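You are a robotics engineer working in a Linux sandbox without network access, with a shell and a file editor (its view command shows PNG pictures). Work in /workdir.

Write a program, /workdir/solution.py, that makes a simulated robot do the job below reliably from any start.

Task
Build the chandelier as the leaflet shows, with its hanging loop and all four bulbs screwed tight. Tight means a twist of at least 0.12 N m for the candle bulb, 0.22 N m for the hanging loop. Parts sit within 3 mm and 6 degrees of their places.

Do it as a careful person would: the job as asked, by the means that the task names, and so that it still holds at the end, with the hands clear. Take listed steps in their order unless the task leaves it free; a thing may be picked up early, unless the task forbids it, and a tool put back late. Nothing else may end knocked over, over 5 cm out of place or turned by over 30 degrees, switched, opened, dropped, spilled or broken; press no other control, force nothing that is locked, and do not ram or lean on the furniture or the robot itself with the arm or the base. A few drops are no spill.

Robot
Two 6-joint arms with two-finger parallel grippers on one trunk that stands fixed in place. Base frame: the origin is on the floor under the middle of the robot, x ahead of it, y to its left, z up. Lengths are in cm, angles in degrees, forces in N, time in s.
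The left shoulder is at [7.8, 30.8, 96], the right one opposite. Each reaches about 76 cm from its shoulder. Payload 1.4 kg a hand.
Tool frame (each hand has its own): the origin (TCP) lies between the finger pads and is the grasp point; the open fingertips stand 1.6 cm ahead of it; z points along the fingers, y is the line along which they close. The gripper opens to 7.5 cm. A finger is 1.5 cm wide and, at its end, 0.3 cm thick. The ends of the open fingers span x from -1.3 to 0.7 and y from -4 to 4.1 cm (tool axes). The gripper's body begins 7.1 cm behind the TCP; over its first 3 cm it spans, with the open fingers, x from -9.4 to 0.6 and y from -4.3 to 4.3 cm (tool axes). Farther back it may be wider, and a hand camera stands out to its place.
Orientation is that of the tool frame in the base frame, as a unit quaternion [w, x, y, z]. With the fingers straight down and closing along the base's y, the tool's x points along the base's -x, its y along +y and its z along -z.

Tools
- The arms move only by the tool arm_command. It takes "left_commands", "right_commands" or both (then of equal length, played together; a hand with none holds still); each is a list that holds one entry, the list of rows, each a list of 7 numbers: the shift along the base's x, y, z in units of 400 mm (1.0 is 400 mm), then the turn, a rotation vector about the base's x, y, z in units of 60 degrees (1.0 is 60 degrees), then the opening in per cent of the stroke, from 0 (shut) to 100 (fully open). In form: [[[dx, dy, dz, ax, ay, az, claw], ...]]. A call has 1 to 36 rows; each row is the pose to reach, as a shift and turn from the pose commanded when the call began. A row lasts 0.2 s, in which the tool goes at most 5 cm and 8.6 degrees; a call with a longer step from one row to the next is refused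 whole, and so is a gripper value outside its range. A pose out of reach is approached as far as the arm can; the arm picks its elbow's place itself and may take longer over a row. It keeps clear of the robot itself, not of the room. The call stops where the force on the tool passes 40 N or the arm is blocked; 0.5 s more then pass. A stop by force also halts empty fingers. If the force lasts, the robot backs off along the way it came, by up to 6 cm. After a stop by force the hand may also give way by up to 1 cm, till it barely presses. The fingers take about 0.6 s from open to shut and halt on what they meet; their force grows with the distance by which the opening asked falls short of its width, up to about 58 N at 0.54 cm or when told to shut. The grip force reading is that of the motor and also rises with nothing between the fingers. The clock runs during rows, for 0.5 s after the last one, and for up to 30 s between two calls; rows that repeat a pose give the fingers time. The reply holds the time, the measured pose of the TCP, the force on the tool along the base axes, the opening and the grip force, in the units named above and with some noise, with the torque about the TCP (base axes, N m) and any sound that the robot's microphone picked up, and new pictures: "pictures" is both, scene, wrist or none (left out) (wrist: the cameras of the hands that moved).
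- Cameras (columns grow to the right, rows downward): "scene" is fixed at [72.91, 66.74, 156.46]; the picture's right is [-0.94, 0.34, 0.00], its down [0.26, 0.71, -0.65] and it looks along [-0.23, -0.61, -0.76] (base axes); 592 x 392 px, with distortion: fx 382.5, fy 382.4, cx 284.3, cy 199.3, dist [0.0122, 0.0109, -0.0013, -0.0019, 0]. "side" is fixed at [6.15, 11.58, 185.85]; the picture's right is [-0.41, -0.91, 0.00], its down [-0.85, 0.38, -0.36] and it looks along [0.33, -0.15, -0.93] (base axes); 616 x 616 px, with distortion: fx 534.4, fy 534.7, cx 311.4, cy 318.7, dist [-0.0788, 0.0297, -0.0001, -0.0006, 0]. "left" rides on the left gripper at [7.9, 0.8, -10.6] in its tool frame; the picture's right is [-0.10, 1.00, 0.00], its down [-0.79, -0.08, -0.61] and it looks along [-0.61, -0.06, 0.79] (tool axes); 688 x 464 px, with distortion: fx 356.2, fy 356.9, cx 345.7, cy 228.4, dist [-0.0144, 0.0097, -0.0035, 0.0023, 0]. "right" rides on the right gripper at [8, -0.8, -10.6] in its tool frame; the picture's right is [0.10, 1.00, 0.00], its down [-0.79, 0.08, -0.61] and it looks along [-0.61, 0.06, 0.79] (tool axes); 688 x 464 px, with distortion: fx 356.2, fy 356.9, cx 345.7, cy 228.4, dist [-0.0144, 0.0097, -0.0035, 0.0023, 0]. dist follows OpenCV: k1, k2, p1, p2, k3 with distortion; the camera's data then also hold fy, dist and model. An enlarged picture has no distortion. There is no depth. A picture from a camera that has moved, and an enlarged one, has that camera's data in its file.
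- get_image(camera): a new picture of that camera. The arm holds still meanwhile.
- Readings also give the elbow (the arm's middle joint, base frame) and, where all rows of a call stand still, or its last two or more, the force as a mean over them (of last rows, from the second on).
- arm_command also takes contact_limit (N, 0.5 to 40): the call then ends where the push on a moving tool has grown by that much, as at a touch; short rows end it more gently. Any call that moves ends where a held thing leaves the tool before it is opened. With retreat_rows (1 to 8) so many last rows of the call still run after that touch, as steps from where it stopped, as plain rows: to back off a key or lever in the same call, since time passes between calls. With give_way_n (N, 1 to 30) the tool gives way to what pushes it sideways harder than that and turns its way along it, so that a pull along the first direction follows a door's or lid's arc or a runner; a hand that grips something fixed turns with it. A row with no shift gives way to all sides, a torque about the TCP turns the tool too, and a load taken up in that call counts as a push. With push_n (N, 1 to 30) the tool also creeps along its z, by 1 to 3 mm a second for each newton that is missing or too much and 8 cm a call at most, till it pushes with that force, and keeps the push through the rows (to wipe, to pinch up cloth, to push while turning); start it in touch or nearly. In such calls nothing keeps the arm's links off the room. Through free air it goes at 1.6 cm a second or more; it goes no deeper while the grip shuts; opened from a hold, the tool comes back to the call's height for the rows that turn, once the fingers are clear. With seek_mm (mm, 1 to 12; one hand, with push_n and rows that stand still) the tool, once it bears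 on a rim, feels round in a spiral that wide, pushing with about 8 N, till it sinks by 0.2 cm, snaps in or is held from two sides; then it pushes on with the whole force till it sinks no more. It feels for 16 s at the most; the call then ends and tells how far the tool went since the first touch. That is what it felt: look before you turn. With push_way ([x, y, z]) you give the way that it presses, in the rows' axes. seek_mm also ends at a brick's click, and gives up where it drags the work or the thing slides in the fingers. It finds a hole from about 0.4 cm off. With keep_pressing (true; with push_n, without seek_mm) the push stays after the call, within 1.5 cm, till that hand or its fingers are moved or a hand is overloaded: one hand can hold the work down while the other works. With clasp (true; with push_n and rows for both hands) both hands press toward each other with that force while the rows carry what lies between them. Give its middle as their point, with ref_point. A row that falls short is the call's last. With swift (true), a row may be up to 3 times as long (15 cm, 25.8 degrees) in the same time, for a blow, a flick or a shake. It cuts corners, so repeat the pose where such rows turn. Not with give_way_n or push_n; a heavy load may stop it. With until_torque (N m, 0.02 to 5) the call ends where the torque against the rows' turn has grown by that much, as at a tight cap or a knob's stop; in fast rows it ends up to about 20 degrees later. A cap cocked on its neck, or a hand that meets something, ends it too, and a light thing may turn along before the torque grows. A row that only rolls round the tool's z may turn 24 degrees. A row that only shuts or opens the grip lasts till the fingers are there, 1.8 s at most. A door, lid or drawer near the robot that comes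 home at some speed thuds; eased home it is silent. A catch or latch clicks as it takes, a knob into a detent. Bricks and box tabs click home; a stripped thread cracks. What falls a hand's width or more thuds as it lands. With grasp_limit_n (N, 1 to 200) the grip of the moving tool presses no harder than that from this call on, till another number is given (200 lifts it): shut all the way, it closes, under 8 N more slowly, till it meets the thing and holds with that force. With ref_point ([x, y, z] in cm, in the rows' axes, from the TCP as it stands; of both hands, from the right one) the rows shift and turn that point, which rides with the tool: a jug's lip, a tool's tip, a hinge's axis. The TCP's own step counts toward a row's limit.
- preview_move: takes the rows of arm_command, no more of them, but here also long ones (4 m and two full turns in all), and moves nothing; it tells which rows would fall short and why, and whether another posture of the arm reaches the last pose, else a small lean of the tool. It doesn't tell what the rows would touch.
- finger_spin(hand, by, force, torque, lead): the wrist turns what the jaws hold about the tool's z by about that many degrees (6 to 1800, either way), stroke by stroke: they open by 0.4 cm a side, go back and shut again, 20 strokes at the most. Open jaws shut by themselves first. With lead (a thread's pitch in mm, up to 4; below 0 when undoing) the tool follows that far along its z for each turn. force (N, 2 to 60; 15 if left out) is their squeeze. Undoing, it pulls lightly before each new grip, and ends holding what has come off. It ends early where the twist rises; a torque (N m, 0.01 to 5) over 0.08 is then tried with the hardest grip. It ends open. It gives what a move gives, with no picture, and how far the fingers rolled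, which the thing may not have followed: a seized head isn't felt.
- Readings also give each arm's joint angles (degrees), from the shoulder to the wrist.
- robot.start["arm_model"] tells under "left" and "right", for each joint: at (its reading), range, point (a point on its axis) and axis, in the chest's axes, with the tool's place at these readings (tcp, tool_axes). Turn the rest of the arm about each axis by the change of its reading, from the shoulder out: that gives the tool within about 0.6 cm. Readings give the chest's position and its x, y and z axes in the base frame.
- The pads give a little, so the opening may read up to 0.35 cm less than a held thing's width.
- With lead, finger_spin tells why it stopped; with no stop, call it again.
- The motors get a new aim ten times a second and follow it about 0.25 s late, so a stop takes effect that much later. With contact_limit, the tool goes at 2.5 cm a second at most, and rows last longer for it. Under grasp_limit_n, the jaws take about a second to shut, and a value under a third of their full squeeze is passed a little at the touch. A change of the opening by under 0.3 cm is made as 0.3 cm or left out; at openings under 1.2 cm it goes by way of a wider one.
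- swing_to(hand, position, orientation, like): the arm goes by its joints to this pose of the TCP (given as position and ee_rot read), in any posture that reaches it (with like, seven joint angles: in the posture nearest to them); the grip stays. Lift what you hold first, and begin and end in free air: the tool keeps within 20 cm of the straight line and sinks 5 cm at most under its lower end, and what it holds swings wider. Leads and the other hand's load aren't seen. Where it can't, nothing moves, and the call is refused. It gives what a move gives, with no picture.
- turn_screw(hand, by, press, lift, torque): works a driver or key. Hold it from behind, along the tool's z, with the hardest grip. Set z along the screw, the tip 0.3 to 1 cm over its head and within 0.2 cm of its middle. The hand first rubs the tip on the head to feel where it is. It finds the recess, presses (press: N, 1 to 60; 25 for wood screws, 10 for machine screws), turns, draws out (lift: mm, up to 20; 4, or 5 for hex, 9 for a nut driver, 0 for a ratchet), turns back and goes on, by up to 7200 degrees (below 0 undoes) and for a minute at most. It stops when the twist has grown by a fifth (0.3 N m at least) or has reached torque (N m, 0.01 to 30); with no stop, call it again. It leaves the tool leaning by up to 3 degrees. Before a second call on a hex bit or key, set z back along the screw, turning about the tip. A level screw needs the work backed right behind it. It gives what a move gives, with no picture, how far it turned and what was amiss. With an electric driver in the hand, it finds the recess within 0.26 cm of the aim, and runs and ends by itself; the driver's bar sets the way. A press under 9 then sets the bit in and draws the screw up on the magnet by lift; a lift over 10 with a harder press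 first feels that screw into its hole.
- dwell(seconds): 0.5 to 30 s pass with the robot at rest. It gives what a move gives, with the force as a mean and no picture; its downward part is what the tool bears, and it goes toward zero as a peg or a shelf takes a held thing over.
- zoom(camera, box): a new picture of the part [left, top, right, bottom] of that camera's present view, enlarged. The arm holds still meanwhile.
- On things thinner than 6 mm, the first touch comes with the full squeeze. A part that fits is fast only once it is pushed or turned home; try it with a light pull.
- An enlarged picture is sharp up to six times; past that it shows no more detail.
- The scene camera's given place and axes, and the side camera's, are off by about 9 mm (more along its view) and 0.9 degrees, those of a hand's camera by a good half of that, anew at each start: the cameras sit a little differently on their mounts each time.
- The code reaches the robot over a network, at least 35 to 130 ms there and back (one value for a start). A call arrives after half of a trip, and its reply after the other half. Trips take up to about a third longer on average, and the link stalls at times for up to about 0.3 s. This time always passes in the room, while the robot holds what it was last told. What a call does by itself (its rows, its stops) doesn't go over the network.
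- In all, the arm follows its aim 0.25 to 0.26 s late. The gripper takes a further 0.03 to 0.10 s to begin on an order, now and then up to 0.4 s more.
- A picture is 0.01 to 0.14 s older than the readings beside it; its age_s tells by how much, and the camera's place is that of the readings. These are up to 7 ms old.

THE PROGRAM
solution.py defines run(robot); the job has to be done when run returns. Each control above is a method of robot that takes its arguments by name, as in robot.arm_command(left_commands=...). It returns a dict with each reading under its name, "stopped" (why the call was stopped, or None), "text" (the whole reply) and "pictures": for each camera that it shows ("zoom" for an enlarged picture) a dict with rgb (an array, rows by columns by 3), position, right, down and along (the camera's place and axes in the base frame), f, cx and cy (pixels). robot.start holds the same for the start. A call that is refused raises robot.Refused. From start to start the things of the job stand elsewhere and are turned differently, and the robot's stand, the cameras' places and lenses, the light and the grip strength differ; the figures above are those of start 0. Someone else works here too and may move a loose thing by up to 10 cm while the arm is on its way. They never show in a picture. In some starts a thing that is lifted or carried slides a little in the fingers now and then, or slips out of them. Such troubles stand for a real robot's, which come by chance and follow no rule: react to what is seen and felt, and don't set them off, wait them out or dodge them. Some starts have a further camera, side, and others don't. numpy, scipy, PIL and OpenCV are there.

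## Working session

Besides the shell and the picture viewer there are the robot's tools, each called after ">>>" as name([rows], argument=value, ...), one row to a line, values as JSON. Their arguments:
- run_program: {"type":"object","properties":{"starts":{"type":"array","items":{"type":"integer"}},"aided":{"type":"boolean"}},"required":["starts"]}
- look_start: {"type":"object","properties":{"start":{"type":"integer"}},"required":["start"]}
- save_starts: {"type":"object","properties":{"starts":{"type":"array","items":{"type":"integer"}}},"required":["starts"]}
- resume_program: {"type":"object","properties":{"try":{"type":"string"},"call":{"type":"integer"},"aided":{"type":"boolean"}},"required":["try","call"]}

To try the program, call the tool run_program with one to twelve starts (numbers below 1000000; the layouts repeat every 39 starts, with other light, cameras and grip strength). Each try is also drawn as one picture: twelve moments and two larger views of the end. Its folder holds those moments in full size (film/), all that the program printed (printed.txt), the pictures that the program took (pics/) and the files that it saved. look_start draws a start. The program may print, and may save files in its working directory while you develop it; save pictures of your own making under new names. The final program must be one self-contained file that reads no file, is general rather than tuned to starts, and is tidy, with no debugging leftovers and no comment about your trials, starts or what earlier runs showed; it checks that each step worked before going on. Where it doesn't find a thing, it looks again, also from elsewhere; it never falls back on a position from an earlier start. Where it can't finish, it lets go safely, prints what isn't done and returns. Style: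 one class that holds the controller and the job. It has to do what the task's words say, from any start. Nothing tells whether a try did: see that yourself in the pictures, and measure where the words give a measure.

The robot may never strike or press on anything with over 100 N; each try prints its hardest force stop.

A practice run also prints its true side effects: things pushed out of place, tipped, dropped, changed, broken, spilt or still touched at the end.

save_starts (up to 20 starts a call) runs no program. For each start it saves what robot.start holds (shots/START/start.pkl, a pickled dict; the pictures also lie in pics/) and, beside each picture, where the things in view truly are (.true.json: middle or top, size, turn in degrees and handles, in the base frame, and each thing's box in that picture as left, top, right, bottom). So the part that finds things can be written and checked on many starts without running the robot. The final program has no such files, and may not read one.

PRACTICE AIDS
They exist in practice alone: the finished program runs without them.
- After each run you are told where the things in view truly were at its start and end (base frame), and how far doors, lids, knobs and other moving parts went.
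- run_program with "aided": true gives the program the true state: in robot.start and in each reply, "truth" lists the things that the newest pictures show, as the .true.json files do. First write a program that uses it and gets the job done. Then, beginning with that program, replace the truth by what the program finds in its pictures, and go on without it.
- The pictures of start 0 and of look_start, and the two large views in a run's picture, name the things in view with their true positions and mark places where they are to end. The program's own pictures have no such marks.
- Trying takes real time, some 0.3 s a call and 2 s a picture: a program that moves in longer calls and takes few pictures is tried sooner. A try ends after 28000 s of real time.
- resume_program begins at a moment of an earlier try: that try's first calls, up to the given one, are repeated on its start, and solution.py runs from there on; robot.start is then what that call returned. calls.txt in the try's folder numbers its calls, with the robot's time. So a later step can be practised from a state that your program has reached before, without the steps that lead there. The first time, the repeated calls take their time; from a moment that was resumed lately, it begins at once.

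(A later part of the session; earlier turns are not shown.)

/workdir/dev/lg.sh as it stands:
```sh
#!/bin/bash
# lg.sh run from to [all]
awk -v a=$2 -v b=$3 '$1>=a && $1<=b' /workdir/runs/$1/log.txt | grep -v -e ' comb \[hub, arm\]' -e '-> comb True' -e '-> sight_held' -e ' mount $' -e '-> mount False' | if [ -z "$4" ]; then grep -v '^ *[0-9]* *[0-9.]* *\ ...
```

```bash
cd /workdir; cat src/j_plan.py src/g_room.py
```

```text
    # ------------------------------------------------------------ planning

    def rooms(self, hand, joints, tool_balls, obstacles):
        """For each posture, the room that the arm has to the table's top, to its ends and to each obstacle."""
        arm, table = self.arms[hand], self.table
        centres, radii = arm_balls(hand, joints, arm.errors, tool_balls)
        ends = np.minimum(centres[..., 1] - table.right, table.left - centres[..., 1]) + 1.5
        return np.c_[(centres[..., 2] - table.top - radii).min(1), (ends - radii).min(1),
                     clearances(centres, radii, [arm.trunk, *obstacles])]

    def stand_costs(self, hand, tools, lifts, opening, obstacles, least=0.3, costs=0.0):
        """What it costs the hand to be at each pose, at each of the lifts above it: infinite where it cannot."""
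        costs = np.broadcast_to(costs, tools.shape[:-2]).astype(float).ravel()
        flat, balls = tools.reshape(-1, 4, 4), hand_balls(min(opening, STROKE))
        postures = np.zeros((len(lifts), len(flat), 6))
        for lift, joints in zip(lifts, postures):
            some = np.isfinite(costs)
            joints[some] = readings_for(hand, raised(flat[some], lift), self.arms[hand].errors)
            room = joint_room(joints[some])
            costs[some] += np.where(room > 2, 3 * np.exp(-np.abs(room) / 7) / len(lifts), np.inf)
        for joints in postures:
            some = np.isfinite(costs)
            if some.any():
                rooms = self.rooms(hand, joints[some], balls, obstacles) - least
                rooms[:, 0] += 0.2
                crowding = np.exp(-np.abs(rooms) / 0.6) @ np.r_[1.0, np.full(rooms.shape[1] - 1, 3.0)]
                costs[some] += np.where(rooms.min(1) > 0, crowding, np.inf)
        return costs.reshape(tools.shape[:-2])

    def pick_costs(self, hand, item, frames, obstacles, graze=False):
        """For a thing at each of these poses: the cost of each grasp, and the opening that it takes.

        If told to, or where no grasp is clear, the fingers may graze other things, the more so after setbacks."""
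        grasps = grasps_of(item.kind)
        tools = frames[..., None, None, None, :, :] @ grasps.tools
        steep = np.where(tools[..., 2, 2] < -0.5, grasps.costs, np.inf)
        costs, openings, width = np.full(steep.shape, np.inf), np.zeros(steep.shape), girth(item.kind, item.frame)
        grazing = np.r_[-0.15, -0.15, 0.3, np.full(len(obstacles), -0.15 * min(1 + self.setbacks, 5))]
        for extra, least, penalty in ((2.4, 0.3, 0.0), (1.1, 0.3, 1.0), (0.6, grazing, 8.0)):
            open_to = np.where(costs > penalty + 1.5, steep + penalty, np.inf)
            if penalty < 2 or graze or costs.min() > penalty:
                these = self.stand_costs(hand, tools, (0, hover_over(item)), width + extra, obstacles, least, open_to)
                costs, openings = np.minimum(costs, these), np.where(these < costs, width + extra, openings)
        return costs, openings

    def ease(self, item, obstacles):
        """The cost of the best grasp of a thing by either hand."""
        return min(self.pick_costs(hand, item, item.frame, obstacles)[0].min() for hand in SIDE)

    def seat_costs(self, hand, place, frame, obstacles):
        """For a seat at this pose and each grasp: the cost, the drop, and the yaw by which the part is turned there."""
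        grasps = grasps_of(place.kind)
        tools, opening = frame @ grasps.tools, girth(place.kind, frame) + 1.2
        sensible = np.isfinite(grasps.costs).any(-1, keepdims=True) & (np.abs(TILTS[:, None]) <= 90)
        above = self.stand_costs(hand, tools, [place.mouth + HOVER], opening, obstacles, costs=np.where(sensible, 0, np.inf))
        costs = np.array([self.stand_costs(hand, tools, [drop], opening, obstacles, costs=above) + 0.25 * drop
                          for drop in place.drops])
        costs, drops = costs.min(0), np.array(place.drops)[costs.argmin(0)]
        if place.kind is ARM:
            return costs, drops, np.zeros(costs.shape)
        best = np.broadcast_to(costs.argmin(-1)[..., None], costs.shape)
        return np.take_along_axis(costs, best, -1), np.take_along_axis(drops, best, -1), YAWS[best] - YAWS

    def others(self, item):
        return [other for other in self.things if other is not item]

    def seat_pose(self, place, site=None):
        """Where a seat is, or would be with the hub at a site."""
        if site is None:
            return self.base_of(place).frame @ place.frame
        return (site @ place.base.frame if place.base else site) @ place.frame

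    def built(self, site, sort=None):
        """The chandelier at a site as it stands when the turn of this kind has come."""
        steps = itertools.takewhile(lambda step: step[0].kind is not sort, self.steps)
        return [thing(HUB, site)] + [thing(place.kind, self.seat_pose(place, site)) for step in steps for place in step]

    def choose(self, items, places):
        """The best way to bring one of these parts to one of these empty seats, such that the others stay possible."""
        sort = places[0].kind
        plans = [[Record(cost=np.inf, item=item, seat=place) for place in places] for item in items]
        for hand in SIDE:
            picks = [self.pick_costs(hand, item, item.frame, self.others(item)) for item in items]
            fixed = [item for item in self.things if item.kind is not sort or item.seat]
            for column, place in enumerate(places if any(np.isfinite(pick[0]).any() for pick in picks) else ()):
                costs, drops, yaws = self.seat_costs(hand, place, self.seat_pose(place), fixed)
                for row, (pick, openings) in enumerate(picks):
                    total = pick + costs + 0.3 * self.arms[hand].parked + (items[row].seat.effort if items[row].seat else 0)
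                    total += self.setbacks * (self.random.uniform(0, 1.5, len(YAWS)) + self.random.uniform())
                    best, plan = np.unravel_index(total.argmin(), total.shape), plans[row][column]
                    if total[best] < plan.cost:
                        vars(plan).update(cost=total[best], hand=hand, grasp=grasps_of(sort).tools[best],
                                          opening=openings[best], drop=drops[best], yaw=yaws[best])
        pairs = zip(*linear_sum_assignment([[min(plan.cost, 40) for plan in row] for row in plans]))
        return min((plans[row][column] for row, column in pairs), key=lambda plan: plan.cost)

    def choose_spot(self, item, places, site, reserved=()):
        """The best way to set a part down elsewhere, from where it can be brought to one of the seats."""
        sort, grasps = item.kind, grasps_of(item.kind)
        later = [other for other in self.others(item) if other is not self.hub and not other.seat] + self.built(site, sort)
        around = later + self.group()
        fixed = [other for other in later if other.kind is not sort]
        picks = {hand: self.pick_costs(hand, item, item.frame, self.others(item)) for hand in SIDE}
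        usable = {hand: np.min([self.seat_costs(hand, place, self.seat_pose(place, site), fixed)[0] for place in places], 0)
                  for hand in SIDE}
        hands = [hand for hand in SIDE if np.isfinite(picks[hand][0]).any()]
        rest = min(sort.rests + sort.fallen, key=lambda rest: abs(rest[2, 2] - item.frame[2, 2]))
        turns = about(2, [0.0] if is_round(sort, rest) else YAWS)
        grid = np.mgrid[self.table.near + 7:62:2.0, self.table.right + 9:self.table.left - 9:2.0].reshape(2, -1).T
        grid = np.c_[grid, np.full(len(grid), TABLE)]
        size = np.linalg.norm(carry(rest, sort.shape.skin)[:, :2], axis=1).max()
        room = clearances(grid[:, None] + 2 * Z, np.array([size]), [*around, *reserved, *self.built(site)]).min(1)
        reach = {hand: np.linalg.norm(grid - foot(hand) * (1, 1, 0) - TABLE * Z, axis=1) for hand in SIDE}
        worth = np.where(room > 1.2, 4 * np.exp(-np.abs(room) / 2), np.inf) + np.linalg.norm(grid - middle_of(item), axis=1) / 40
        for some in (hands, [hand for hand in SIDE if np.isfinite(usable[hand]).any()]):
            worth += np.min([((reach[hand] - 38) / 14) ** 4 for hand in some] or [np.inf], 0)
        best = Record(cost=np.inf)
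        for count in range(24):
            spot = worth.argmin()
            if np.isinf(worth[spot]) or best.cost < 6 + count / 2 and count > 3:
                break
            frames = poses(grid[spot], turns) @ rest
            there = {hand: self.pick_costs(hand, item, frames, around, 8 < picks[hand][0].min() < np.inf)[0] for hand in SIDE}
            onward = np.min([(there[hand] + usable[hand]).reshape(len(frames), -1).min(1) for hand in SIDE], 0)
            for hand in hands:
                put = there[hand] if sort.period else there[hand].min(-1, keepdims=True)
                total = picks[hand][0] + put + np.minimum(onward, 30)[:, None, None, None] + worth[spot]
                index = np.unravel_index(total.argmin(), total.shape)
                if total[index] < best.cost:
                    spin = 0 if sort.period else YAWS[there[hand][index[:3]].argmin()] - YAWS[index[3]]
                    best = Record(cost=total[index], item=item, hand=hand, grasp=grasps.tools[index[1:]],
                                  opening=picks[hand][1][index[1:]], holder=None,
                                  goal=frames[index[0]] @ pose(axes=turn(Z * spin)))
            worth[np.linalg.norm(grid - grid[spot], axis=1) < 5] = np.inf
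        return best

    def choose_lookout(self, hand, place, over, ahead):
        """Where, near its pose over a seat, the hand's camera sees most of that seat past the held part."""
        arm, aside = self.arms[hand], np.cross(Z, ahead)
        others, mount = self.others(arm.item), nudge(MOUNT[hand], arm.errors[15:])
        steps = np.array([np.r_[side * aside - back * ahead + lift * Z, dip * aside]
                          for back, side, lift, dip in itertools.product((0, 2.5, 5, 7.5), (0, -3, 3), (0, 3, -2, -4), (0, 25))
                          if lift >= -0.6 * back * (back > 4)])
        costs = np.linalg.norm(steps * ([0.12] * 3 + [0.07] * 3), axis=1)
        halfway, tools = (np.array([nudge(over, step * share) for step in steps]) for share in (0.5, 1.0))
        costs[np.isinf(self.stand_costs(hand, halfway, [0], 3.4, others))] = np.inf
        costs = self.stand_costs(hand, tools, [0], 3.4, others, 0.5, costs)
        for k in np.flatnonzero(np.isfinite(costs)):
            view = Record(**{**vars(arm.lens), "frame": tools[k] @ mount, "mount": mount, "opening": 3.4})
            block_view(view, others + [thing(arm.item.kind, tools[k] @ arm.held)])
            for part in self.group(self.base_of(place)):
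                costs[k] -= (4 if part.kind is SLEEVE else 2) * outline(view, part.shape, part.frame, part).share
        return tools[costs.argmin()]

    def choose_strokes(self, sort, frame, obstacles):
        """The hand and tilt that turn a standing part about its axis best, and the yaws that the strokes may take."""
        yaws, opening = np.arange(0, 360, 5.0), 2 * np.abs(sort.shape.skin[:, :2]).max() + 1.6
        tilts = np.array([0.0, -8, 8, -16, 16, -25, 25, -35, 35])
        tools, best = turning_tools(sort, frame, yaws, tilts[:, None]), Record(cost=np.inf)
        for hand in SIDE:
            low = self.stand_costs(hand, tools, [0], opening, obstacles, 0.5)
            entries = self.stand_costs(hand, tools, [4.5], opening, obstacles, costs=low)
            for tilt, costs, entry in zip(tilts, low, entries):
                order = np.roll(np.arange(len(yaws)), -np.isinf(costs).argmax())
                for possible, run in itertools.groupby(order, lambda k: np.isfinite(costs[k])):
                    run = list(run)
                    cost = 100 / len(run) + abs(tilt) / 10 + 0.2 * entry[run].min() + 0.3 * self.arms[hand].parked
                    cost += 3 * (5 * len(run) <= sort.period)
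                    if possible and len(run) > 8 and cost < best.cost:
                        best = Record(cost=cost, hand=hand, tilt=tilt, opening=opening, low=yaws[run[0]],
                                      high=yaws[run[0]] + 5 * (len(run) - 1), entry=yaws[run[0]] + 5 * entry[run].argmin())
        return best

    def choose_slide(self, site):
        """The best way to slide the hub to a site, and the poses that it passes."""
        hub, best = self.hub, Record(cost=np.inf)
        fixed = [item for item in self.others(hub) if item.kind is ARM or not item.kind.grips]
        step = gap(site, hub.frame)
        for hand in SIDE:
            pick, openings = self.pick_costs(hand, hub, hub.frame, self.others(hub))
            for angle in wrap(step[5], 90) + np.array([-90, 0, 90]):
                frames = np.array([nudge(hub.frame, np.r_[step[:2], 0, 0, 0, angle] * share) for share in np.linspace(0, 1, 5)])
                total = pick + abs(angle) / 60
                for frame in frames[1:]:
                    total = self.stand_costs(hand, frame @ grasps_of(HUB).tools, (0, 3), 3.4, fixed, 1.0, total)
                index = np.unravel_index(total.argmin(), total.shape)
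                if total[index] < best.cost:
                    best = Record(cost=total[index], item=hub, hand=hand, grasp=grasps_of(HUB).tools[index],
                                  opening=openings[index], goal=frames[-1])
        return best

    def choose_rake(self, item):
        """The best way to press the fingertips on a part's top and draw it to where it is easier to take.

        A part that can roll is best drawn along its axis."""
        top, others = np.r_[middle_of(item)[:2], carry(item.frame, item.shape.skin)[:, 2].max()], self.others(item)
        tilts, leans = np.arange(-45, 46, 7.5)[:, None, None], np.arange(-60, 61, 7.5)[:, None]
        axes, best = aim(YAWS, tilts, leans).reshape(-1, 3, 3), Record(cost=np.inf)
        tools, rolls = poses(top - 1.6 * axes[..., 2], axes), not item.kind.period and not is_upright(item.frame)
        starts = {hand: self.stand_costs(hand, tools, (0, 3), 0.0, others, 1.0, 6 * (1 + axes[:, 2, 2]) + 2 * np.abs(axes[:, 2, 0]))
                  for hand in SIDE}
        for angle in YAWS:
            pull = turn(Z * (heading(item.frame[:3, 2]) + angle)) @ X * RAKE
            stops = [thing(item.kind, pose(share * pull) @ item.frame) for share in (0.3, 0.6, 1.0)]
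            blocked = any(overlap(stop, other) > (-0.2 if other.kind.grips else 0.8) for stop in stops for other in others)
            if blocked or self.off_table(stops[-1], 3.0):
                continue
            worth = min(self.ease(stops[-1], others), 16) / 2 + 3 * rolls * np.sin(np.radians(angle)) ** 2
            for hand in SIDE:
                costs = self.stand_costs(hand, pose(pull) @ tools, (0, 3), 0.0, others, costs=starts[hand])
                cost = costs.min() + worth + ((length((top + pull - foot(hand))[:2]) - 40) / 9) ** 2
                if cost < best.cost:
                    best = Record(cost=cost, hand=hand, tool=tools[costs.argmin()], pull=pull)
        return best

    def choose_site(self):
        """Where to build: clear of what is fixed, within easy reach, and with little to be moved for it."""
        hub, arms = self.hub, self.steps[0]
        x, y, yaw = np.mgrid[self.table.near + 9:52:1.5, -27:27.1:1.5, 0:90:15].reshape(3, -1)
        sites = np.vstack([hub.frame[None], poses(np.c_[x, y, np.full(len(x), TABLE)], about(2, yaw))])
        spokes = np.array([place.frame[:3, 0] for place in arms])
        balls = np.vstack([(0, 0, 2, 5.2), np.c_[8 * spokes + 4 * Z, [1.5] * 4], np.c_[12.6 * spokes + 3 * Z, [2.7] * 4]])
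        centres = balls[:, :3] @ sites[:, :3, :3].transpose(0, 2, 1) + sites[:, None, :3, 3]
        way = sites[:, :3, 3] - hub.frame[:3, 3]
        lane = hub.frame[:3, 3] + 2 * Z + way[:, None] * np.linspace(0.1, 1, 8)[:, None]
        around = self.others(hub)
        movable = np.array([bool(item.kind.grips) and item.kind is not ARM for item in around])
        room, lane_room = clearances(centres, balls[:, 3], around), clearances(lane, np.full(8, 5.2), around)
        lane_room[0] = FIELD_REACH
        tubes = centres[:, 5:, :2]
        reach = np.array([np.linalg.norm(tubes - foot(hand)[:2], axis=2) for hand in SIDE])
        rack = next(item for item in self.things if item.kind is ARM)
        rack_hand = int(rack.frame[1, 3] < 0)
        edge = tubes[..., 0].min(1) - self.table.near
        slack = np.r_[0.0, np.ones(len(x))]
        costs = ((np.maximum(reach.min(0) - 41, 0) / 4) ** 2).sum(1) + ((np.maximum(reach[rack_hand] - 48, 0) / 5) ** 2).sum(1)
        costs += (np.maximum(24 - tubes[..., 0], 0) ** 2).sum(1) / 12 + 3 * np.exp(-np.abs(room[:, ~movable].min(1)) / 1.5)
        costs += (np.minimum(room - 1.5, lane_room - 1.2)[:, movable] < 0).sum(1) + slack * (3 + np.linalg.norm(way, axis=1) / 20)
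        costs[(edge < 1.3 + 1.5 * slack) | (room[:, ~movable].min(1) < 0.5 + slack) | (lane_room[:, ~movable].min(1) < 0.3)] = np.inf
        fixed = [item for item, loose in zip(around, movable) if not loose]
        hand = list(SIDE)[rack_hand]
        picks = [self.pick_costs(hand, item, item.frame, [other for other in fixed if other is not item])[0]
                 for item in fixed if item.kind is ARM]
        best = Record(cost=np.inf, start=None)
        for _ in range(12):
            index = costs.argmin()
            if costs[index] >= best.cost:
                break
            site, cost = sites[index], costs[index]
            costs[(np.linalg.norm(way - way[index], axis=1) < 2.5) & (np.abs(wrap(np.r_[1e3, yaw] - np.r_[1e3, yaw][index], 90)) < 16) & (slack == slack[index])] = np.inf
            built = self.built(site)
            seats = [self.seat_costs(hand, place, self.seat_pose(place, site), fixed + built[:1])[0] for place in arms]
            ways = np.array([[min((pick + seat).min(), 14) for seat in seats] for pick in picks])
            cost += 0.4 * np.maximum(ways[linear_sum_assignment(ways)] - 4, 0).sum()
            for place in (place for step in self.steps for place in step if cost < best.cost):
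                frame = self.seat_pose(place, site)
                if place.thread:
                    standing = [item for item in built + fixed if length(item.frame[:3, 3] - frame[:3, 3]) > 0.1]
                    cost += 0.2 * self.choose_strokes(place.kind, frame, standing).cost
            slide = self.choose_slide(site) if index and cost < best.cost else None
            if cost < best.cost and (not slide or np.isfinite(slide.cost)):
                best = Record(cost=cost, frame=site, start=hub.frame, stays=not index)
        return best
# ---------------------------------------------------------------- room to move

# Balls (x, y, z, radius) that fill the links. A finger's are in rows: z, radius, first x, last x, count.
FINGER_ROWS = ((1.3, 0.2, -0.45, 0.45, 2), (0.6, 0.27, -1.15, 0.45, 3), (-0.3, 0.35, -1.85, 0.35, 3),
               (-1.4, 0.45, -2.8, 0.25, 3), (-2.8, 0.75, -3.8, 0.0, 3), (-4.5, 1.1, -5.6, -0.4, 3), (-5.8, 1.35, -8.2, -0.7, 4))
BODY_BALLS = ([(x, y, -8.3, 1.5) for x in (-8, -5.7, -3.2, -0.9) for y in (-3, -1, 1, 3)]
              + [(-4.45, 0, -11.5, 3.1), (-4.45, 0, -15.5, 3.1), (-8.3, 0, -10.2, 1.6), (8.3, 0, -12, 2.5)]
              + [(x, 0, -12.5, 0.9) for x in (1, 3, 5)])
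LINK_BALLS = (np.array([(0, 0, UPPER_ARM, 5.0)]), np.array([(x, 0, 6, 4.8) for x in (0, 6, 12, 18)], float),
              np.array([(0, 0, 0, 4.6), (3, 0, -WRIST, 3.9), (7, 0, -WRIST, 3.9)]))
PARK = np.array([-45.0, -35.0, 115.0, 75.0, 90.0, 0.0])
YAWS, TILTS = np.arange(-180, 180, 15.0), np.arange(-150, 151, 7.5)


def hand_balls(opening):
    fingers = [(x, side * (opening / 2 + radius), z, radius) for z, radius, first, last, count in FINGER_ROWS
               for x in np.linspace(first, last, count) for side in (1, -1)]
    balls = np.array(fingers + BODY_BALLS)
    balls[:, 3] += 0.04 * np.maximum(-balls[:, 2], 0)
    return balls


def arm_balls(hand, joints, errors, tool_balls):
    """Centres and radii of the balls of an arm for each row of joint readings."""
    frames = foot_error(hand, errors) @ np.array(links(hand, joints + joint_errors(hand, joints, errors, 0.0)))
    balls = (*LINK_BALLS, tool_balls)
    centres = [some[:, :3] @ frame[:, :3, :3].transpose(0, 2, 1) + frame[:, None, :3, 3] for frame, some in zip(frames, balls)]
    return np.concatenate(centres, 1), np.vstack(balls)[:, 3]


def clearances(centres, radii, obstacles):
    """For each row of balls, the room between them and each obstacle."""
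    result = np.full((len(centres), len(obstacles)), FIELD_REACH)
    points = centres.reshape(-1, 3)
    squares, sizes = (points ** 2).sum(1), np.tile(radii, len(centres))
    for k, item in enumerate(obstacles):
        middle = middle_of(item)
        near = np.flatnonzero(squares - 2 * points @ middle + middle @ middle < (item.shape.radius + sizes + 4) ** 2)
        if len(near):
            room = np.full(len(points), FIELD_REACH)
            room[near] = distance_to(item.shape, carry(inverse(item.frame), points[near])) - sizes[near]
            result[:, k] = room.reshape(len(centres), -1).min(1)
    return result


def trunk_for(hand):
    """The robot as this hand has to avoid it: its plate, mast and the arms' feet, and the other arm at rest."""
    centres, radii = arm_balls(OTHER[hand], PARK[None], ERROR_MEAN, hand_balls(STROKE))
    blocks = [((-30, -44, 60), (15.5, 44, 90)), ((-8, -6, 90), (6, 6, 190)),
              ((centres[0] - radii[:, None]).min(0), (centres[0] + radii[:, None]).max(0))]
    blocks += [(foot(side) - (5.5, 5.5, 6), foot(side) + (5.5, 5.5, 5)) for side in SIDE]
    shape = union(*[hull(list(itertools.product(*zip(*block)))) for block in blocks])
    return Record(shape=shape, frame=np.eye(4))


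def grasps_of(sort):
    """The ways to hold a kind, by grip, tilt and yaw: the tool's pose in the thing's frame, and what each costs.

    Where the tip lies aside of the grip, the fingers should close along that line: so the camera sees the tip."""
    if sort.grasps is None:
        axes = aim(YAWS[None, :], TILTS[:, None])
        tools = np.array([poses(np.array(point) - ahead * axes[..., 2], axes) for point, ahead, _ in sort.grips])
        balls = hand_balls(sort.grips[0][2])
        balls[-len(BODY_BALLS):, 3] += 0.9
        centres = balls[:, :3] @ np.swapaxes(tools[..., :3, :3], -1, -2) + tools[..., None, :3, 3]
        room = (distance_to(sort.shape, centres.reshape(-1, 3)).reshape(centres.shape[:-1]) - balls[:, 3]).min(-1)
        costs = np.minimum((TILTS[:, None] / 45) ** 2, 4) + 0.2 * np.arange(len(tools))[:, None, None]
        askew = np.cos(np.radians(YAWS)) ** 2 * (sort.grips[0][0][0] > 0)
        costs = costs + 4 * askew + 12 * (askew > 0.3)
        sort.grasps = Record(tools=tools, costs=np.where(room > -0.3, costs, np.inf), width=sort.grips[0][2])
    return sort.grasps


def turning_tools(sort, frame, yaws, tilts):
    """The tool's poses for turning a standing part about its axis, with the fingertips clear of what it sits on."""
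    (point, ahead, _), axes = sort.grips[0], aim(yaws, tilts)
    return poses(carry(frame, point) - max(ahead, 1.9 - point[2]) * axes[..., 2], axes)


def girth(sort, frame):
    """The width past which the fingers come down to their grip on a thing at this pose."""
    return max(sort.grips[0][2], sort.wide * is_upright(frame))


def hover_over(item):
    """How far the hand rises from a thing till its fingers are clear of it."""
    top = carry(item.frame, item.shape.skin)[:, 2].max()
    return float(np.clip(top - carry(item.frame, item.kind.grips[0][0])[2] + 2.8, 4.5, 7.5))


def joint_steps(hand, start, end, stride):
    """Joint angles from start to end, so close that the tool goes a stride (cm) or twice as many degrees at most."""
    tools = links(hand, np.linspace(start, end, 9))[3]
    shift = np.linalg.norm(np.diff(tools[:, :3, 3], axis=0), axis=1).max()
    cosine = ((tools[1:, :3, :3] * tools[:-1, :3, :3]).sum((1, 2)).min() - 1) / 2
    count = 8 * max(shift, np.degrees(np.arccos(min(cosine, 1))) / 2) / stride
    return np.linspace(start, end, int(count) + 2)[1:]


def find_way(hand, start, goal, free, random):
    """Joint angles to pass between two postures, such that free() holds all along; None if there is no way."""
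    def grow(tree, target):
        """Extend the tree's nearest branch toward a target. Returns whether it has got there."""
        branch = min(tree, key=lambda branch: length((branch[-1] - target) * (1, 1, 0.9, 0.5, 0.4, 0.3)))
        steps = joint_steps(hand, branch[-1], target, 0.9)
        count = np.r_[free(steps), False].argmin()
        if count == len(steps) or count > 2:
            tree.append(branch + [target if count == len(steps) else steps[2 * count // 3]])
        return count == len(steps)

    trees = [[start]], [[goal]]
    if grow(trees[0], goal):
        return [goal]
    for attempt in range(500):
        tree, other = trees[attempt % 2], trees[1 - attempt % 2]
        near = tree[random.integers(len(tree))][-1]
        stray = random.normal((0, -0.7, -0.3, 0.3, 0, 0), (0.8, 1, 1.3, 1, 0.6, 1.0)) * random.choice((1.5, 4, 8, 14))
        known = len(tree)
        pull = max(0, random.uniform(-0.5, 0.4)) * (other[0][0] - near)
        grow(tree, np.clip(near + pull + stray, LOWEST + 2, HIGHEST - 2))
        if len(tree) > known and grow(other, tree[-1][-1]):
            way = trees[0][-1] + trees[1][-1][-2::-1]
            break
    else:
        return None
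    for _ in range(8 * len(way)):
        first, last = np.sort(random.uniform(-0.3, len(way) - 0.7, 2).clip(0, len(way) - 1))
        ends = [np.array([np.interp(at, range(len(way)), angles) for angles in np.transpose(way)]) for at in (first, last)]
        if np.ceil(last) - np.floor(first) > 1 and free(joint_steps(hand, *ends, 0.9)).all():
            way = way[:int(np.ceil(first))] + ends + way[int(last) + 1:]
    return way[1:]
```

```bash
cd /workdir; cat src/c_see.py; cat dev/rp.py; ls runs/033_start187 | head -80 | tr '\n' ' '
```

```text
# ---------------------------------------------------------------- pictures

CHANNELS = np.array([[0.33, 0.45, 0.22], [0.9, -0.9, 0.0], [0.4, 0.4, -0.8]], np.float32)
COARSE = (0.5, 0.4, 0.3, 0.2, 0.15)
FINE = (0.25, 0.2, 0.15, 0.1, 0.1, 0.06, 0.06, 0.04, 0.04)


def view_of(picture):
    """A picture as an ideal pinhole view."""
    rgb = picture["rgb"]
    f, cx, cy = picture["f"], picture["cx"], picture["cy"]
    if picture.get("dist") is not None:
        lens = np.array([[f, 0, cx], [0, picture.get("fy", f), cy], [0, 0, 1]])
        ideal = np.array([[f, 0, cx], [0, f, cy], [0, 0, 1]])
        maps = cv2.initUndistortRectifyMap(lens, np.array(picture["dist"], float), None, ideal,
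                                           rgb.shape[1::-1], cv2.CV_32FC1)
        rgb = cv2.remap(rgb, *maps, cv2.INTER_CUBIC, borderMode=cv2.BORDER_REPLICATE)
    u, _, v = np.linalg.svd(np.array([picture["right"], picture["down"], picture["along"]], float).T)
    return Record(rgb=rgb, f=f, centre=np.array([cx, cy]), size=np.array(rgb.shape[1::-1]),
                  frame=pose(picture["position"], u @ v), blockers=[], maps={})


def project(view, points):
    """Pixels and depths of points."""
    local = carry(inverse(view.frame), points)
    depth = np.maximum(local[..., 2], 0.5)
    return view.centre + view.f * local[..., :2] / depth[..., None], local[..., 2]


def in_sight(view, points, own=None, border=4):
    """Which points lie in the picture and behind none of the view's blockers."""
    pixels, depth = project(view, points)
    seen = (depth > 2) & (pixels > border).all(1) & (pixels < view.size - 1 - border).all(1)
    eye = view.frame[:3, 3]
    rays = unit(points - eye)
    for blocker in view.blockers:
        if blocker is not own:
            middle = carry(blocker.frame, blocker.shape.middle) - eye
            near = seen & (middle @ middle - (rays @ middle) ** 2 < blocker.shape.radius ** 2)
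            if near.any():
                back = inverse(blocker.frame)
                seen[near] = ~hides(blocker.shape, carry(back, points[near]), carry(back, eye))
    return seen


def outline(view, shape, frame, own=None):
    """The visible edge samples of a shape at a pose: their places in the shape, pixels and normals."""
    points, normals, valid = contour(shape, carry(inverse(frame), view.frame[:3, 3]))
    whole = valid.sum()
    valid[valid] = in_sight(view, carry(frame, points[valid]), own)
    pixels, depth = project(view, carry(frame, points[valid]))
    across = unit((normals[valid] @ frame[:3, :3].T @ view.frame[:3, :3])[:, :2])
    return Record(points=points[valid], pixels=pixels, across=across, share=len(pixels) / max(whole, 1),
                  scale=view.f / depth.mean() if len(depth) else 1.0)


def sample(image, pixels, border=cv2.BORDER_REPLICATE):
    pixels = np.asarray(pixels, np.float32)
    return cv2.remap(image, pixels, None, cv2.INTER_LINEAR, borderMode=border)


def tones(view, sigma=0.5):
    """The picture in lightness and two colour differences, blurred by about sigma pixels."""
    level = int(round(np.log2(max(sigma, 0.5))))
    if level not in view.maps:
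        blurred = cv2.GaussianBlur(view.rgb.astype(np.float32), (0, 0), np.hypot(0.8, 2.0 ** level * (level >= 0)))
        view.maps[level] = cv2.transform(blurred, CHANNELS)
    return view.maps[level]


def snap(view, drawn, reach):
    """For each drawn sample, the offset to the likeliest edge within reach (pixels) and its weight (0 to 1)."""
    stride = max(0.5, reach / 10)
    count = int(np.ceil(reach / stride)) + 2
    offsets = np.arange(-count, count + 1) * stride
    image = tones(view, stride * 0.9)
    pixels = drawn.pixels[:, None] + offsets[None, :, None] * drawn.across[:, None]
    along = (drawn.across @ [[0, 1], [-1, 0]])[:, None] * max(1.5, stride * 1.5)
    profile = (sample(image, pixels) + sample(image, pixels + along) + sample(image, pixels - along)) / 3
    slope = np.linalg.norm(profile[:, 2:] - profile[:, :-2], axis=2) / (2 * stride)
    clear = slope * max(1.0, stride) / (profile[:, 1:-1, 0] + 40) / 0.02
    clear = clear ** 2 / (1 + clear ** 2)
    middle = slope[:, 1:-1]
    peaks = (middle >= slope[:, 2:]) & (middle > slope[:, :-2])
    nearness = np.exp(-0.5 * (offsets[2:-2] / (0.6 * reach)) ** 2)
    best = (peaks * np.sqrt(middle) * clear[:, 1:-1] * nearness).argmax(1)
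    rows = np.arange(len(best))
    before, at, after = slope[rows, best], slope[rows, best + 1], slope[rows, best + 2]
    fraction = np.clip(0.5 * (before - after) / np.minimum(before - 2 * at + after, -1e-6), -0.5, 0.5)
    offset = offsets[best + 2] + fraction * stride
    return offset, clear[rows, best + 1] * peaks[rows, best] / (1 + (offset / (0.4 * reach)) ** 2) ** 2


def edge_field(view, shrink):
    """For each pixel of the shrunken picture: how clear an edge it has, and its direction as a doubled angle."""
    key = ("edges", shrink)
    if key not in view.maps:
        image = tones(view)
        if shrink > 1:
            image = cv2.resize(image, None, fx=1 / shrink, fy=1 / shrink, interpolation=cv2.INTER_AREA)
        dx, dy = (cv2.Sobel(image, cv2.CV_32F, k, 1 - k) / 8 / (image[..., :1] + 40) for k in (1, 0))
        xx, xy, yy = (cv2.transform(product, np.ones((1, 3))) for product in (dx * dx, dx * dy, dy * dy))
        clear = 1 / (xx + yy + 0.025 ** 2)
        view.maps[key] = np.dstack([(xx + yy) * clear, (xx - yy) * clear, 2 * xy * clear, np.ones_like(xx)])
    return view.maps[key]


def match(field, shrink, pixels, across):
    """How well edges with these normals agree with an edge field at the pixels, and whether they are in sight."""
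    clear, cosine, sine, seen = cv2.split(sample(field, (pixels + 0.5) / shrink - 0.5, cv2.BORDER_CONSTANT))
    x, y = across.astype(np.float32).T
    agree = 0.5 + 0.5 * (cosine * (x * x - y * y) + sine * (2 * x * y)) / (clear + 1e-6)
    agree *= agree
    return clear * (agree * agree - 0.27) / 0.73, seen


def support(view, drawn):
    """How well the picture bears out an outline, from about 0 to 1."""
    if len(drawn.pixels) < 6:
        return 0.0
    shrink = max(1, int(drawn.scale / 16))
    return float(match(edge_field(view, shrink), shrink, drawn.pixels[None], drawn.across)[0].mean())


def slide(view, drawn, reach, shrink):
    """The shift in pixels that lays the drawn edges best on the picture's, and how well."""
    count = int(np.ceil(reach / shrink))
    shifts = np.mgrid[-count:count + 1, -count:count + 1].reshape(2, -1).T.astype(np.float32)
    some = np.linspace(0, len(drawn.pixels) - 1, min(len(drawn.pixels), 200)).astype(int)
    pixels = drawn.pixels[some].astype(np.float32) + shifts[:, None] * shrink
    score = match(edge_field(view, shrink), shrink, pixels, drawn.across[some])[0].mean(1)
    score *= 1 - 0.2 * (shifts ** 2).sum(1) / count ** 2
    return shifts[score.argmax()] * float(shrink), float(score.max())


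def leverage(view, points, across, pivot):
    """How far the samples move along their normals (pixels) for a nudge about the pivot."""
    local = carry(inverse(view.frame), points)
    pull = np.c_[across, -(across * local[:, :2]).sum(1) / local[:, 2]] * (view.f / local[:, 2:])
    pull = pull @ view.frame[:3, :3].T
    return np.c_[pull, np.radians(np.cross(points - pivot, pull))]


def fit(views, shape, frame, spread, reaches=FINE, own=None, pivot=None, play=0.0):
    """Nudge a shape about a pivot, within the spread of each coordinate, till its outline lies on the views' edges.

    With play (cm) it is first slid that far over the first view."""
    centre = pose(shape.middle if pivot is None else pivot)
    prior, start = np.diag(np.array(spread, float) ** -2), frame @ centre
    for stage, reach in enumerate((0.1,) * bool(play) + tuple(reaches)):
        sliding = play > 0 and stage == 0
        pivot = frame @ centre
        stiffness, pull = prior.copy(), -prior @ gap(pivot, start)
        for view in views[:1] if sliding else views:
            drawn = outline(view, shape, frame, own)
            if len(drawn.pixels) >= 6:
                pixels = max(1.5, reach * drawn.scale)
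                lever = leverage(view, carry(frame, drawn.points), drawn.across, pivot[:3, 3])
                if sliding:
                    shift = slide(view, drawn, play * drawn.scale, 1 + int(drawn.scale * max(0.07, play / 40)))[0]
                    offset, weight, lever[:, 3:] = drawn.across @ shift, 1.0, 0.0
                else:
                    offset, weight = snap(view, drawn, pixels)
                weighted = lever.T * weight * min(1, 12 / reach / len(lever)) / (0.8 * pixels) ** 2
                stiffness, pull = stiffness + weighted @ lever, pull + weighted @ offset
        frame = nudge(pivot, np.linalg.solve(stiffness, pull)) @ inverse(centre)
    return frame


def rating_of(views, shape, frame, own=None):
    """The support for a shape at a pose over the views, and how many whole outlines of it they show."""
    drawings = [outline(view, shape, frame, own) for view in views]
    shares = sum(drawn.share for drawn in drawings)
    return sum(support(view, drawn) * drawn.share for view, drawn in zip(views, drawings)) / max(shares, 1e-3), shares


def best_fit(views, shape, frames, spread, reaches=FINE, own=None, **how):
    """The best of the fits that begin at these poses, with its rating and the outlines in sight."""
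    fits = [fit(views, shape, frame, spread, reaches, own, **how) for frame in frames]
    return max(((frame, *rating_of(views, shape, frame, own)) for frame in fits),
               key=lambda result: result[1] * min(result[2], 0.8) ** 0.3)


def aspect(shape, eye):
    """A few samples of the shape's outline as seen from about this direction."""
    key = tuple(np.floor(unit(eye - shape.middle) * 6) + 0.5)
    if key not in shape.aspects:
        points, normals, valid = contour(shape, shape.middle + unit(key) * max(40, 2 * shape.radius))
        some = np.flatnonzero(valid)
        some = some[np.linspace(0, len(some) - 1, min(len(some), 48)).astype(int)]
        shape.aspects[key] = np.array([points[some], normals[some]], np.float32)
    return shape.aspects[key]


def evidence(view, field, shrink, shape, frame, shifts):
    """For each shift of a shape's pose: the support in an edge field and the share of its outline in sight."""
    points, normals = aspect(shape, carry(inverse(frame), view.frame[:3, 3]))
    seen = inverse(view.frame) @ frame
    local, moves = carry(seen, points).astype(np.float32), (shifts @ view.frame[:3, :3]).astype(np.float32)
    zoom = np.float32(view.f) / np.maximum(local[:, 2] + moves[:, 2:], 1)
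    pixels = np.dstack([(local[:, k] + moves[:, k:k + 1]) * zoom + np.float32(view.centre[k]) for k in (0, 1)])
    value, sight = match(field, shrink, pixels, unit((normals @ seen[:3, :3].T)[:, :2]))
    return value.mean(1), sight.mean(1)


def wood(view):
    """For each pixel of the picture shrunk by four, whether it has the warm colour of the table."""
    if "wood" not in view.maps:
        red, _, blue = cv2.split(cv2.resize(view.rgb, None, fx=0.25, fy=0.25, interpolation=cv2.INTER_AREA) + 1e-3)
        warmth = (red - blue) / red * (red > 45)
        warm = warmth[warmth > 0.25]
        view.maps["wood"] = (warmth > (np.median(warm) - 0.12 if len(warm) else 0.25)).astype(np.float32)
    return view.maps["wood"]


"replay helpers: from rp import *; b=at('024_start2',97); b.look(...) etc."
import sys,glob,pickle,os,json
from build import devsource
exec(devsource())
class Replay:
    class Refused(Exception): pass
    def __init__(s,run,n):
        s.start=pickle.load(open('/workdir/shots/0/start.pkl','rb'));s.rep={};s.n=n
        p=f'/workdir/runs/{run}/replies.pkl'
        if os.path.exists(p):
            with open(p,'rb') as f:
                try:
                    while True: k,c,r=pickle.load(f);s.rep[k]=(c,r)
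                except EOFError: pass
    def get(s,k):
        c,r=s.rep[k];return c,{**r,'pictures':{a:{**p,'rgb':cv2.imdecode(p['rgb'],1)} for a,p in r['pictures'].items()}}
    def __getattr__(s,name):
        def f(**k):
            s.n+=1
            if s.n not in s.rep: raise EOFError('end of record')
            c,r=s.get(s.n)
            if c!=name: raise EOFError(f'diverged at {s.n}: {name} for {c}')
            return r
        return f
def at(run,n,log=True):
    fs=sorted(f for f in glob.glob(f'/workdir/runs/{run}/state_[0-9]*.pkl') if int(os.path.basename(f)[6:10])<=n and 'screw' not in f) if n!='end' else [f'/workdir/runs/{run}/state_end.pkl']
    st=Un(open(fs[-1],'rb')).load();r=Replay(run,st.get('n',0));b=Dev(r);b.state.update(st.pop('state'));vars(b).update(st);b.depth=0;patch(b)
    b.logf=sys.stdout if log else open('/dev/null','w');CUR[0]=b;os.makedirs('/tmp/rp',exist_ok=True);os.chdir('/tmp/rp');return b
def picture(path):
    j=json.load(open(path[:-4]+'.json'));j['rgb']=cv2.imread(path)[:,:,::-1].copy();return j
calls.txt film film.png log.txt pics printed.txt replies.pkl solution.py state_0000_survey.pkl state_0042_make_room.pkl state_0042_mount.pkl state_0054_make_room.pkl state_0054_mount.pkl state_0079_mount.pkl state_0099_mount.pkl state_0147_mount.pkl state_end.pkl v0044_sight_loose.jpg v0057_sight_loose.jpg v0064_aim_at.jpg v0067_aim_at.jpg v0079_height_of.jpg v0081_sight_loose.jpg v0088_aim_at.jpg v0091_aim_at.jpg v0099_height_of.jpg v0101_sight_loose.jpg v0150_sight_loose.jpg v0157_aim_at.jpg v0160_aim_at.jpg v0172_height_of.jpg v0175_sight_loose.jpg v0184_aim_at.jpg v0198_height_of.jpg v0201_sight_loose.jpg v0209_aim_at.jpg v0226_height_of.jpg v0229_sight_loose.jpg v0237_aim_at.jpg v0253_height_of.jpg w0190_in.jpg w0193_leant.jpg w0216_in.jpg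 w0245_in.jpg w0248_leant.jpg x0191_in.jpg x0194_leant.jpg x0199_out.jpg x0217_in.jpg x0227_out.jpg x0246_in.jpg x0249_leant.jpg x0254_out.jpg 
```

```bash
cd /workdir; ls runs/033_start187/pics | head -70 | tr '\n' ' '; cd dev; W=200 ./lg.sh 033_start187 99 150 | head -90; sed -n 100,125p ../runs/033_start187/calls.txt | cut -c1-160
```

```text
000_left.json 000_left.png 000_right.json 000_right.png 000_scene.json 000_scene.png 000_side.json 000_side.png 004_left.json 004_left.png 007_left.json 007_left.png 010_left.json 010_left.png 013_left.json 013_left.png 015_left.json 015_left.png 018_left.json 018_left.png 020_left.json 020_left.png 023_left.json 023_left.png 025_left.json 025_left.png 028_left.json 028_left.png 032_right.json 032_right.png 034_right.json 034_right.png 037_right.json 037_right.png 039_right.json 039_right.png 042_right.json 042_right.png 045_right.json 045_right.png 047_right.json 047_right.png 050_right.json 050_right.png 052_right.json 052_right.png 055_right.json 055_right.png 058_right.json 058_right.png 069_right.json 069_right.png 073_left.json 073_left.png 080_left.json 080_left.png 081_zoom.json 081_zoom.png 083_left.json 083_left.png 084_zoom.json 084_zoom.png 098_left.json 098_left.png 101_left.json 101_left.png 107_left.json 107_left.png 109_zoom.json 109_zoom.png  99 225.6 fit sight_base .77 share .75 [-.02 .05 .12 -.12 -.03 -.04]
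 99 225.6 fit height_of .68 share .93 [.11 -.03 . -.12 .02 .16]
 99 225.6 -> height_of .00 
 99 225.6 -> inspect .00 
 99 225.6 mount
 99 225.6 -> choose {cost=1.63 item=arm@[44.33 25.88 80.7] seat=seat:arm-90 hand=left grasp=<[9.6 . 10.2] tilt 30 yaw 120> opening=4.16 drop=0.00 yaw=0.00} 
 99 225.6 take
 101 229.6 -> sight_loose True arm@[44.37 25.92 80.64] .7 
 104 234.4 -> grip 1.68 
 105 236.3 ! stopped in row 5 (left hand): the held thing left the tool; the commanded pose is now the measured one stopped in row 5 (left hand): the held thing left the tool; the commanded pose is no
 105 236.3 -> take SETBACK the left arm was stopped: stopped in row 5 (left hand): the held thing l 
 105 236.3 -> mount SETBACK the left arm was stopped: stopped in row 5 (left hand): the held thing l cpu .6
 105 236.3 PRINT Setback: the left arm was stopped: stopped in row 5 (left hand): the held thing left the tool; the commanded pose is now the measured one.
 106 237.2 -> grip .00 
 106 237.2 comb [arm] [45. 25.99 86.92] True
 147 342.0 -> comb False cpu 32.5
 147 342.0 mount
 147 342.0 -> choose {cost=3.86 item=arm@[28.73 25.92 80.7] seat=seat:arm-90 hand=left grasp=<[9.6 . 10.2] tilt 23 yaw 75> opening=4.16 drop=0.00 yaw=0.00} 
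 147 342.0 take
 150 350.9 -> sight_loose True arm@[28.74 25.91 80.69] .8 
100 229.6 s arm_command
101 229.7 s get_image
102 231.6 s arm_command
103 233.4 s arm_command
104 234.4 s arm_command
105 236.3 s arm_command
106 237.2 s arm_command
107 239.8 s arm_command
108 239.9 s get_image
109 245.0 s arm_command
110 245.1 s get_image
111 249.5 s arm_command
112 249.6 s get_image
113 253.6 s arm_command
114 253.7 s get_image
115 258.4 s arm_command
116 258.6 s get_image
117 263.2 s arm_command
118 263.3 s get_image
119 268.6 s arm_command
120 268.7 s get_image
121 272.9 s arm_command
122 273.0 s get_image
123 278.5 s arm_command
124 278.6 s get_image
125 282.6 s arm_command
```

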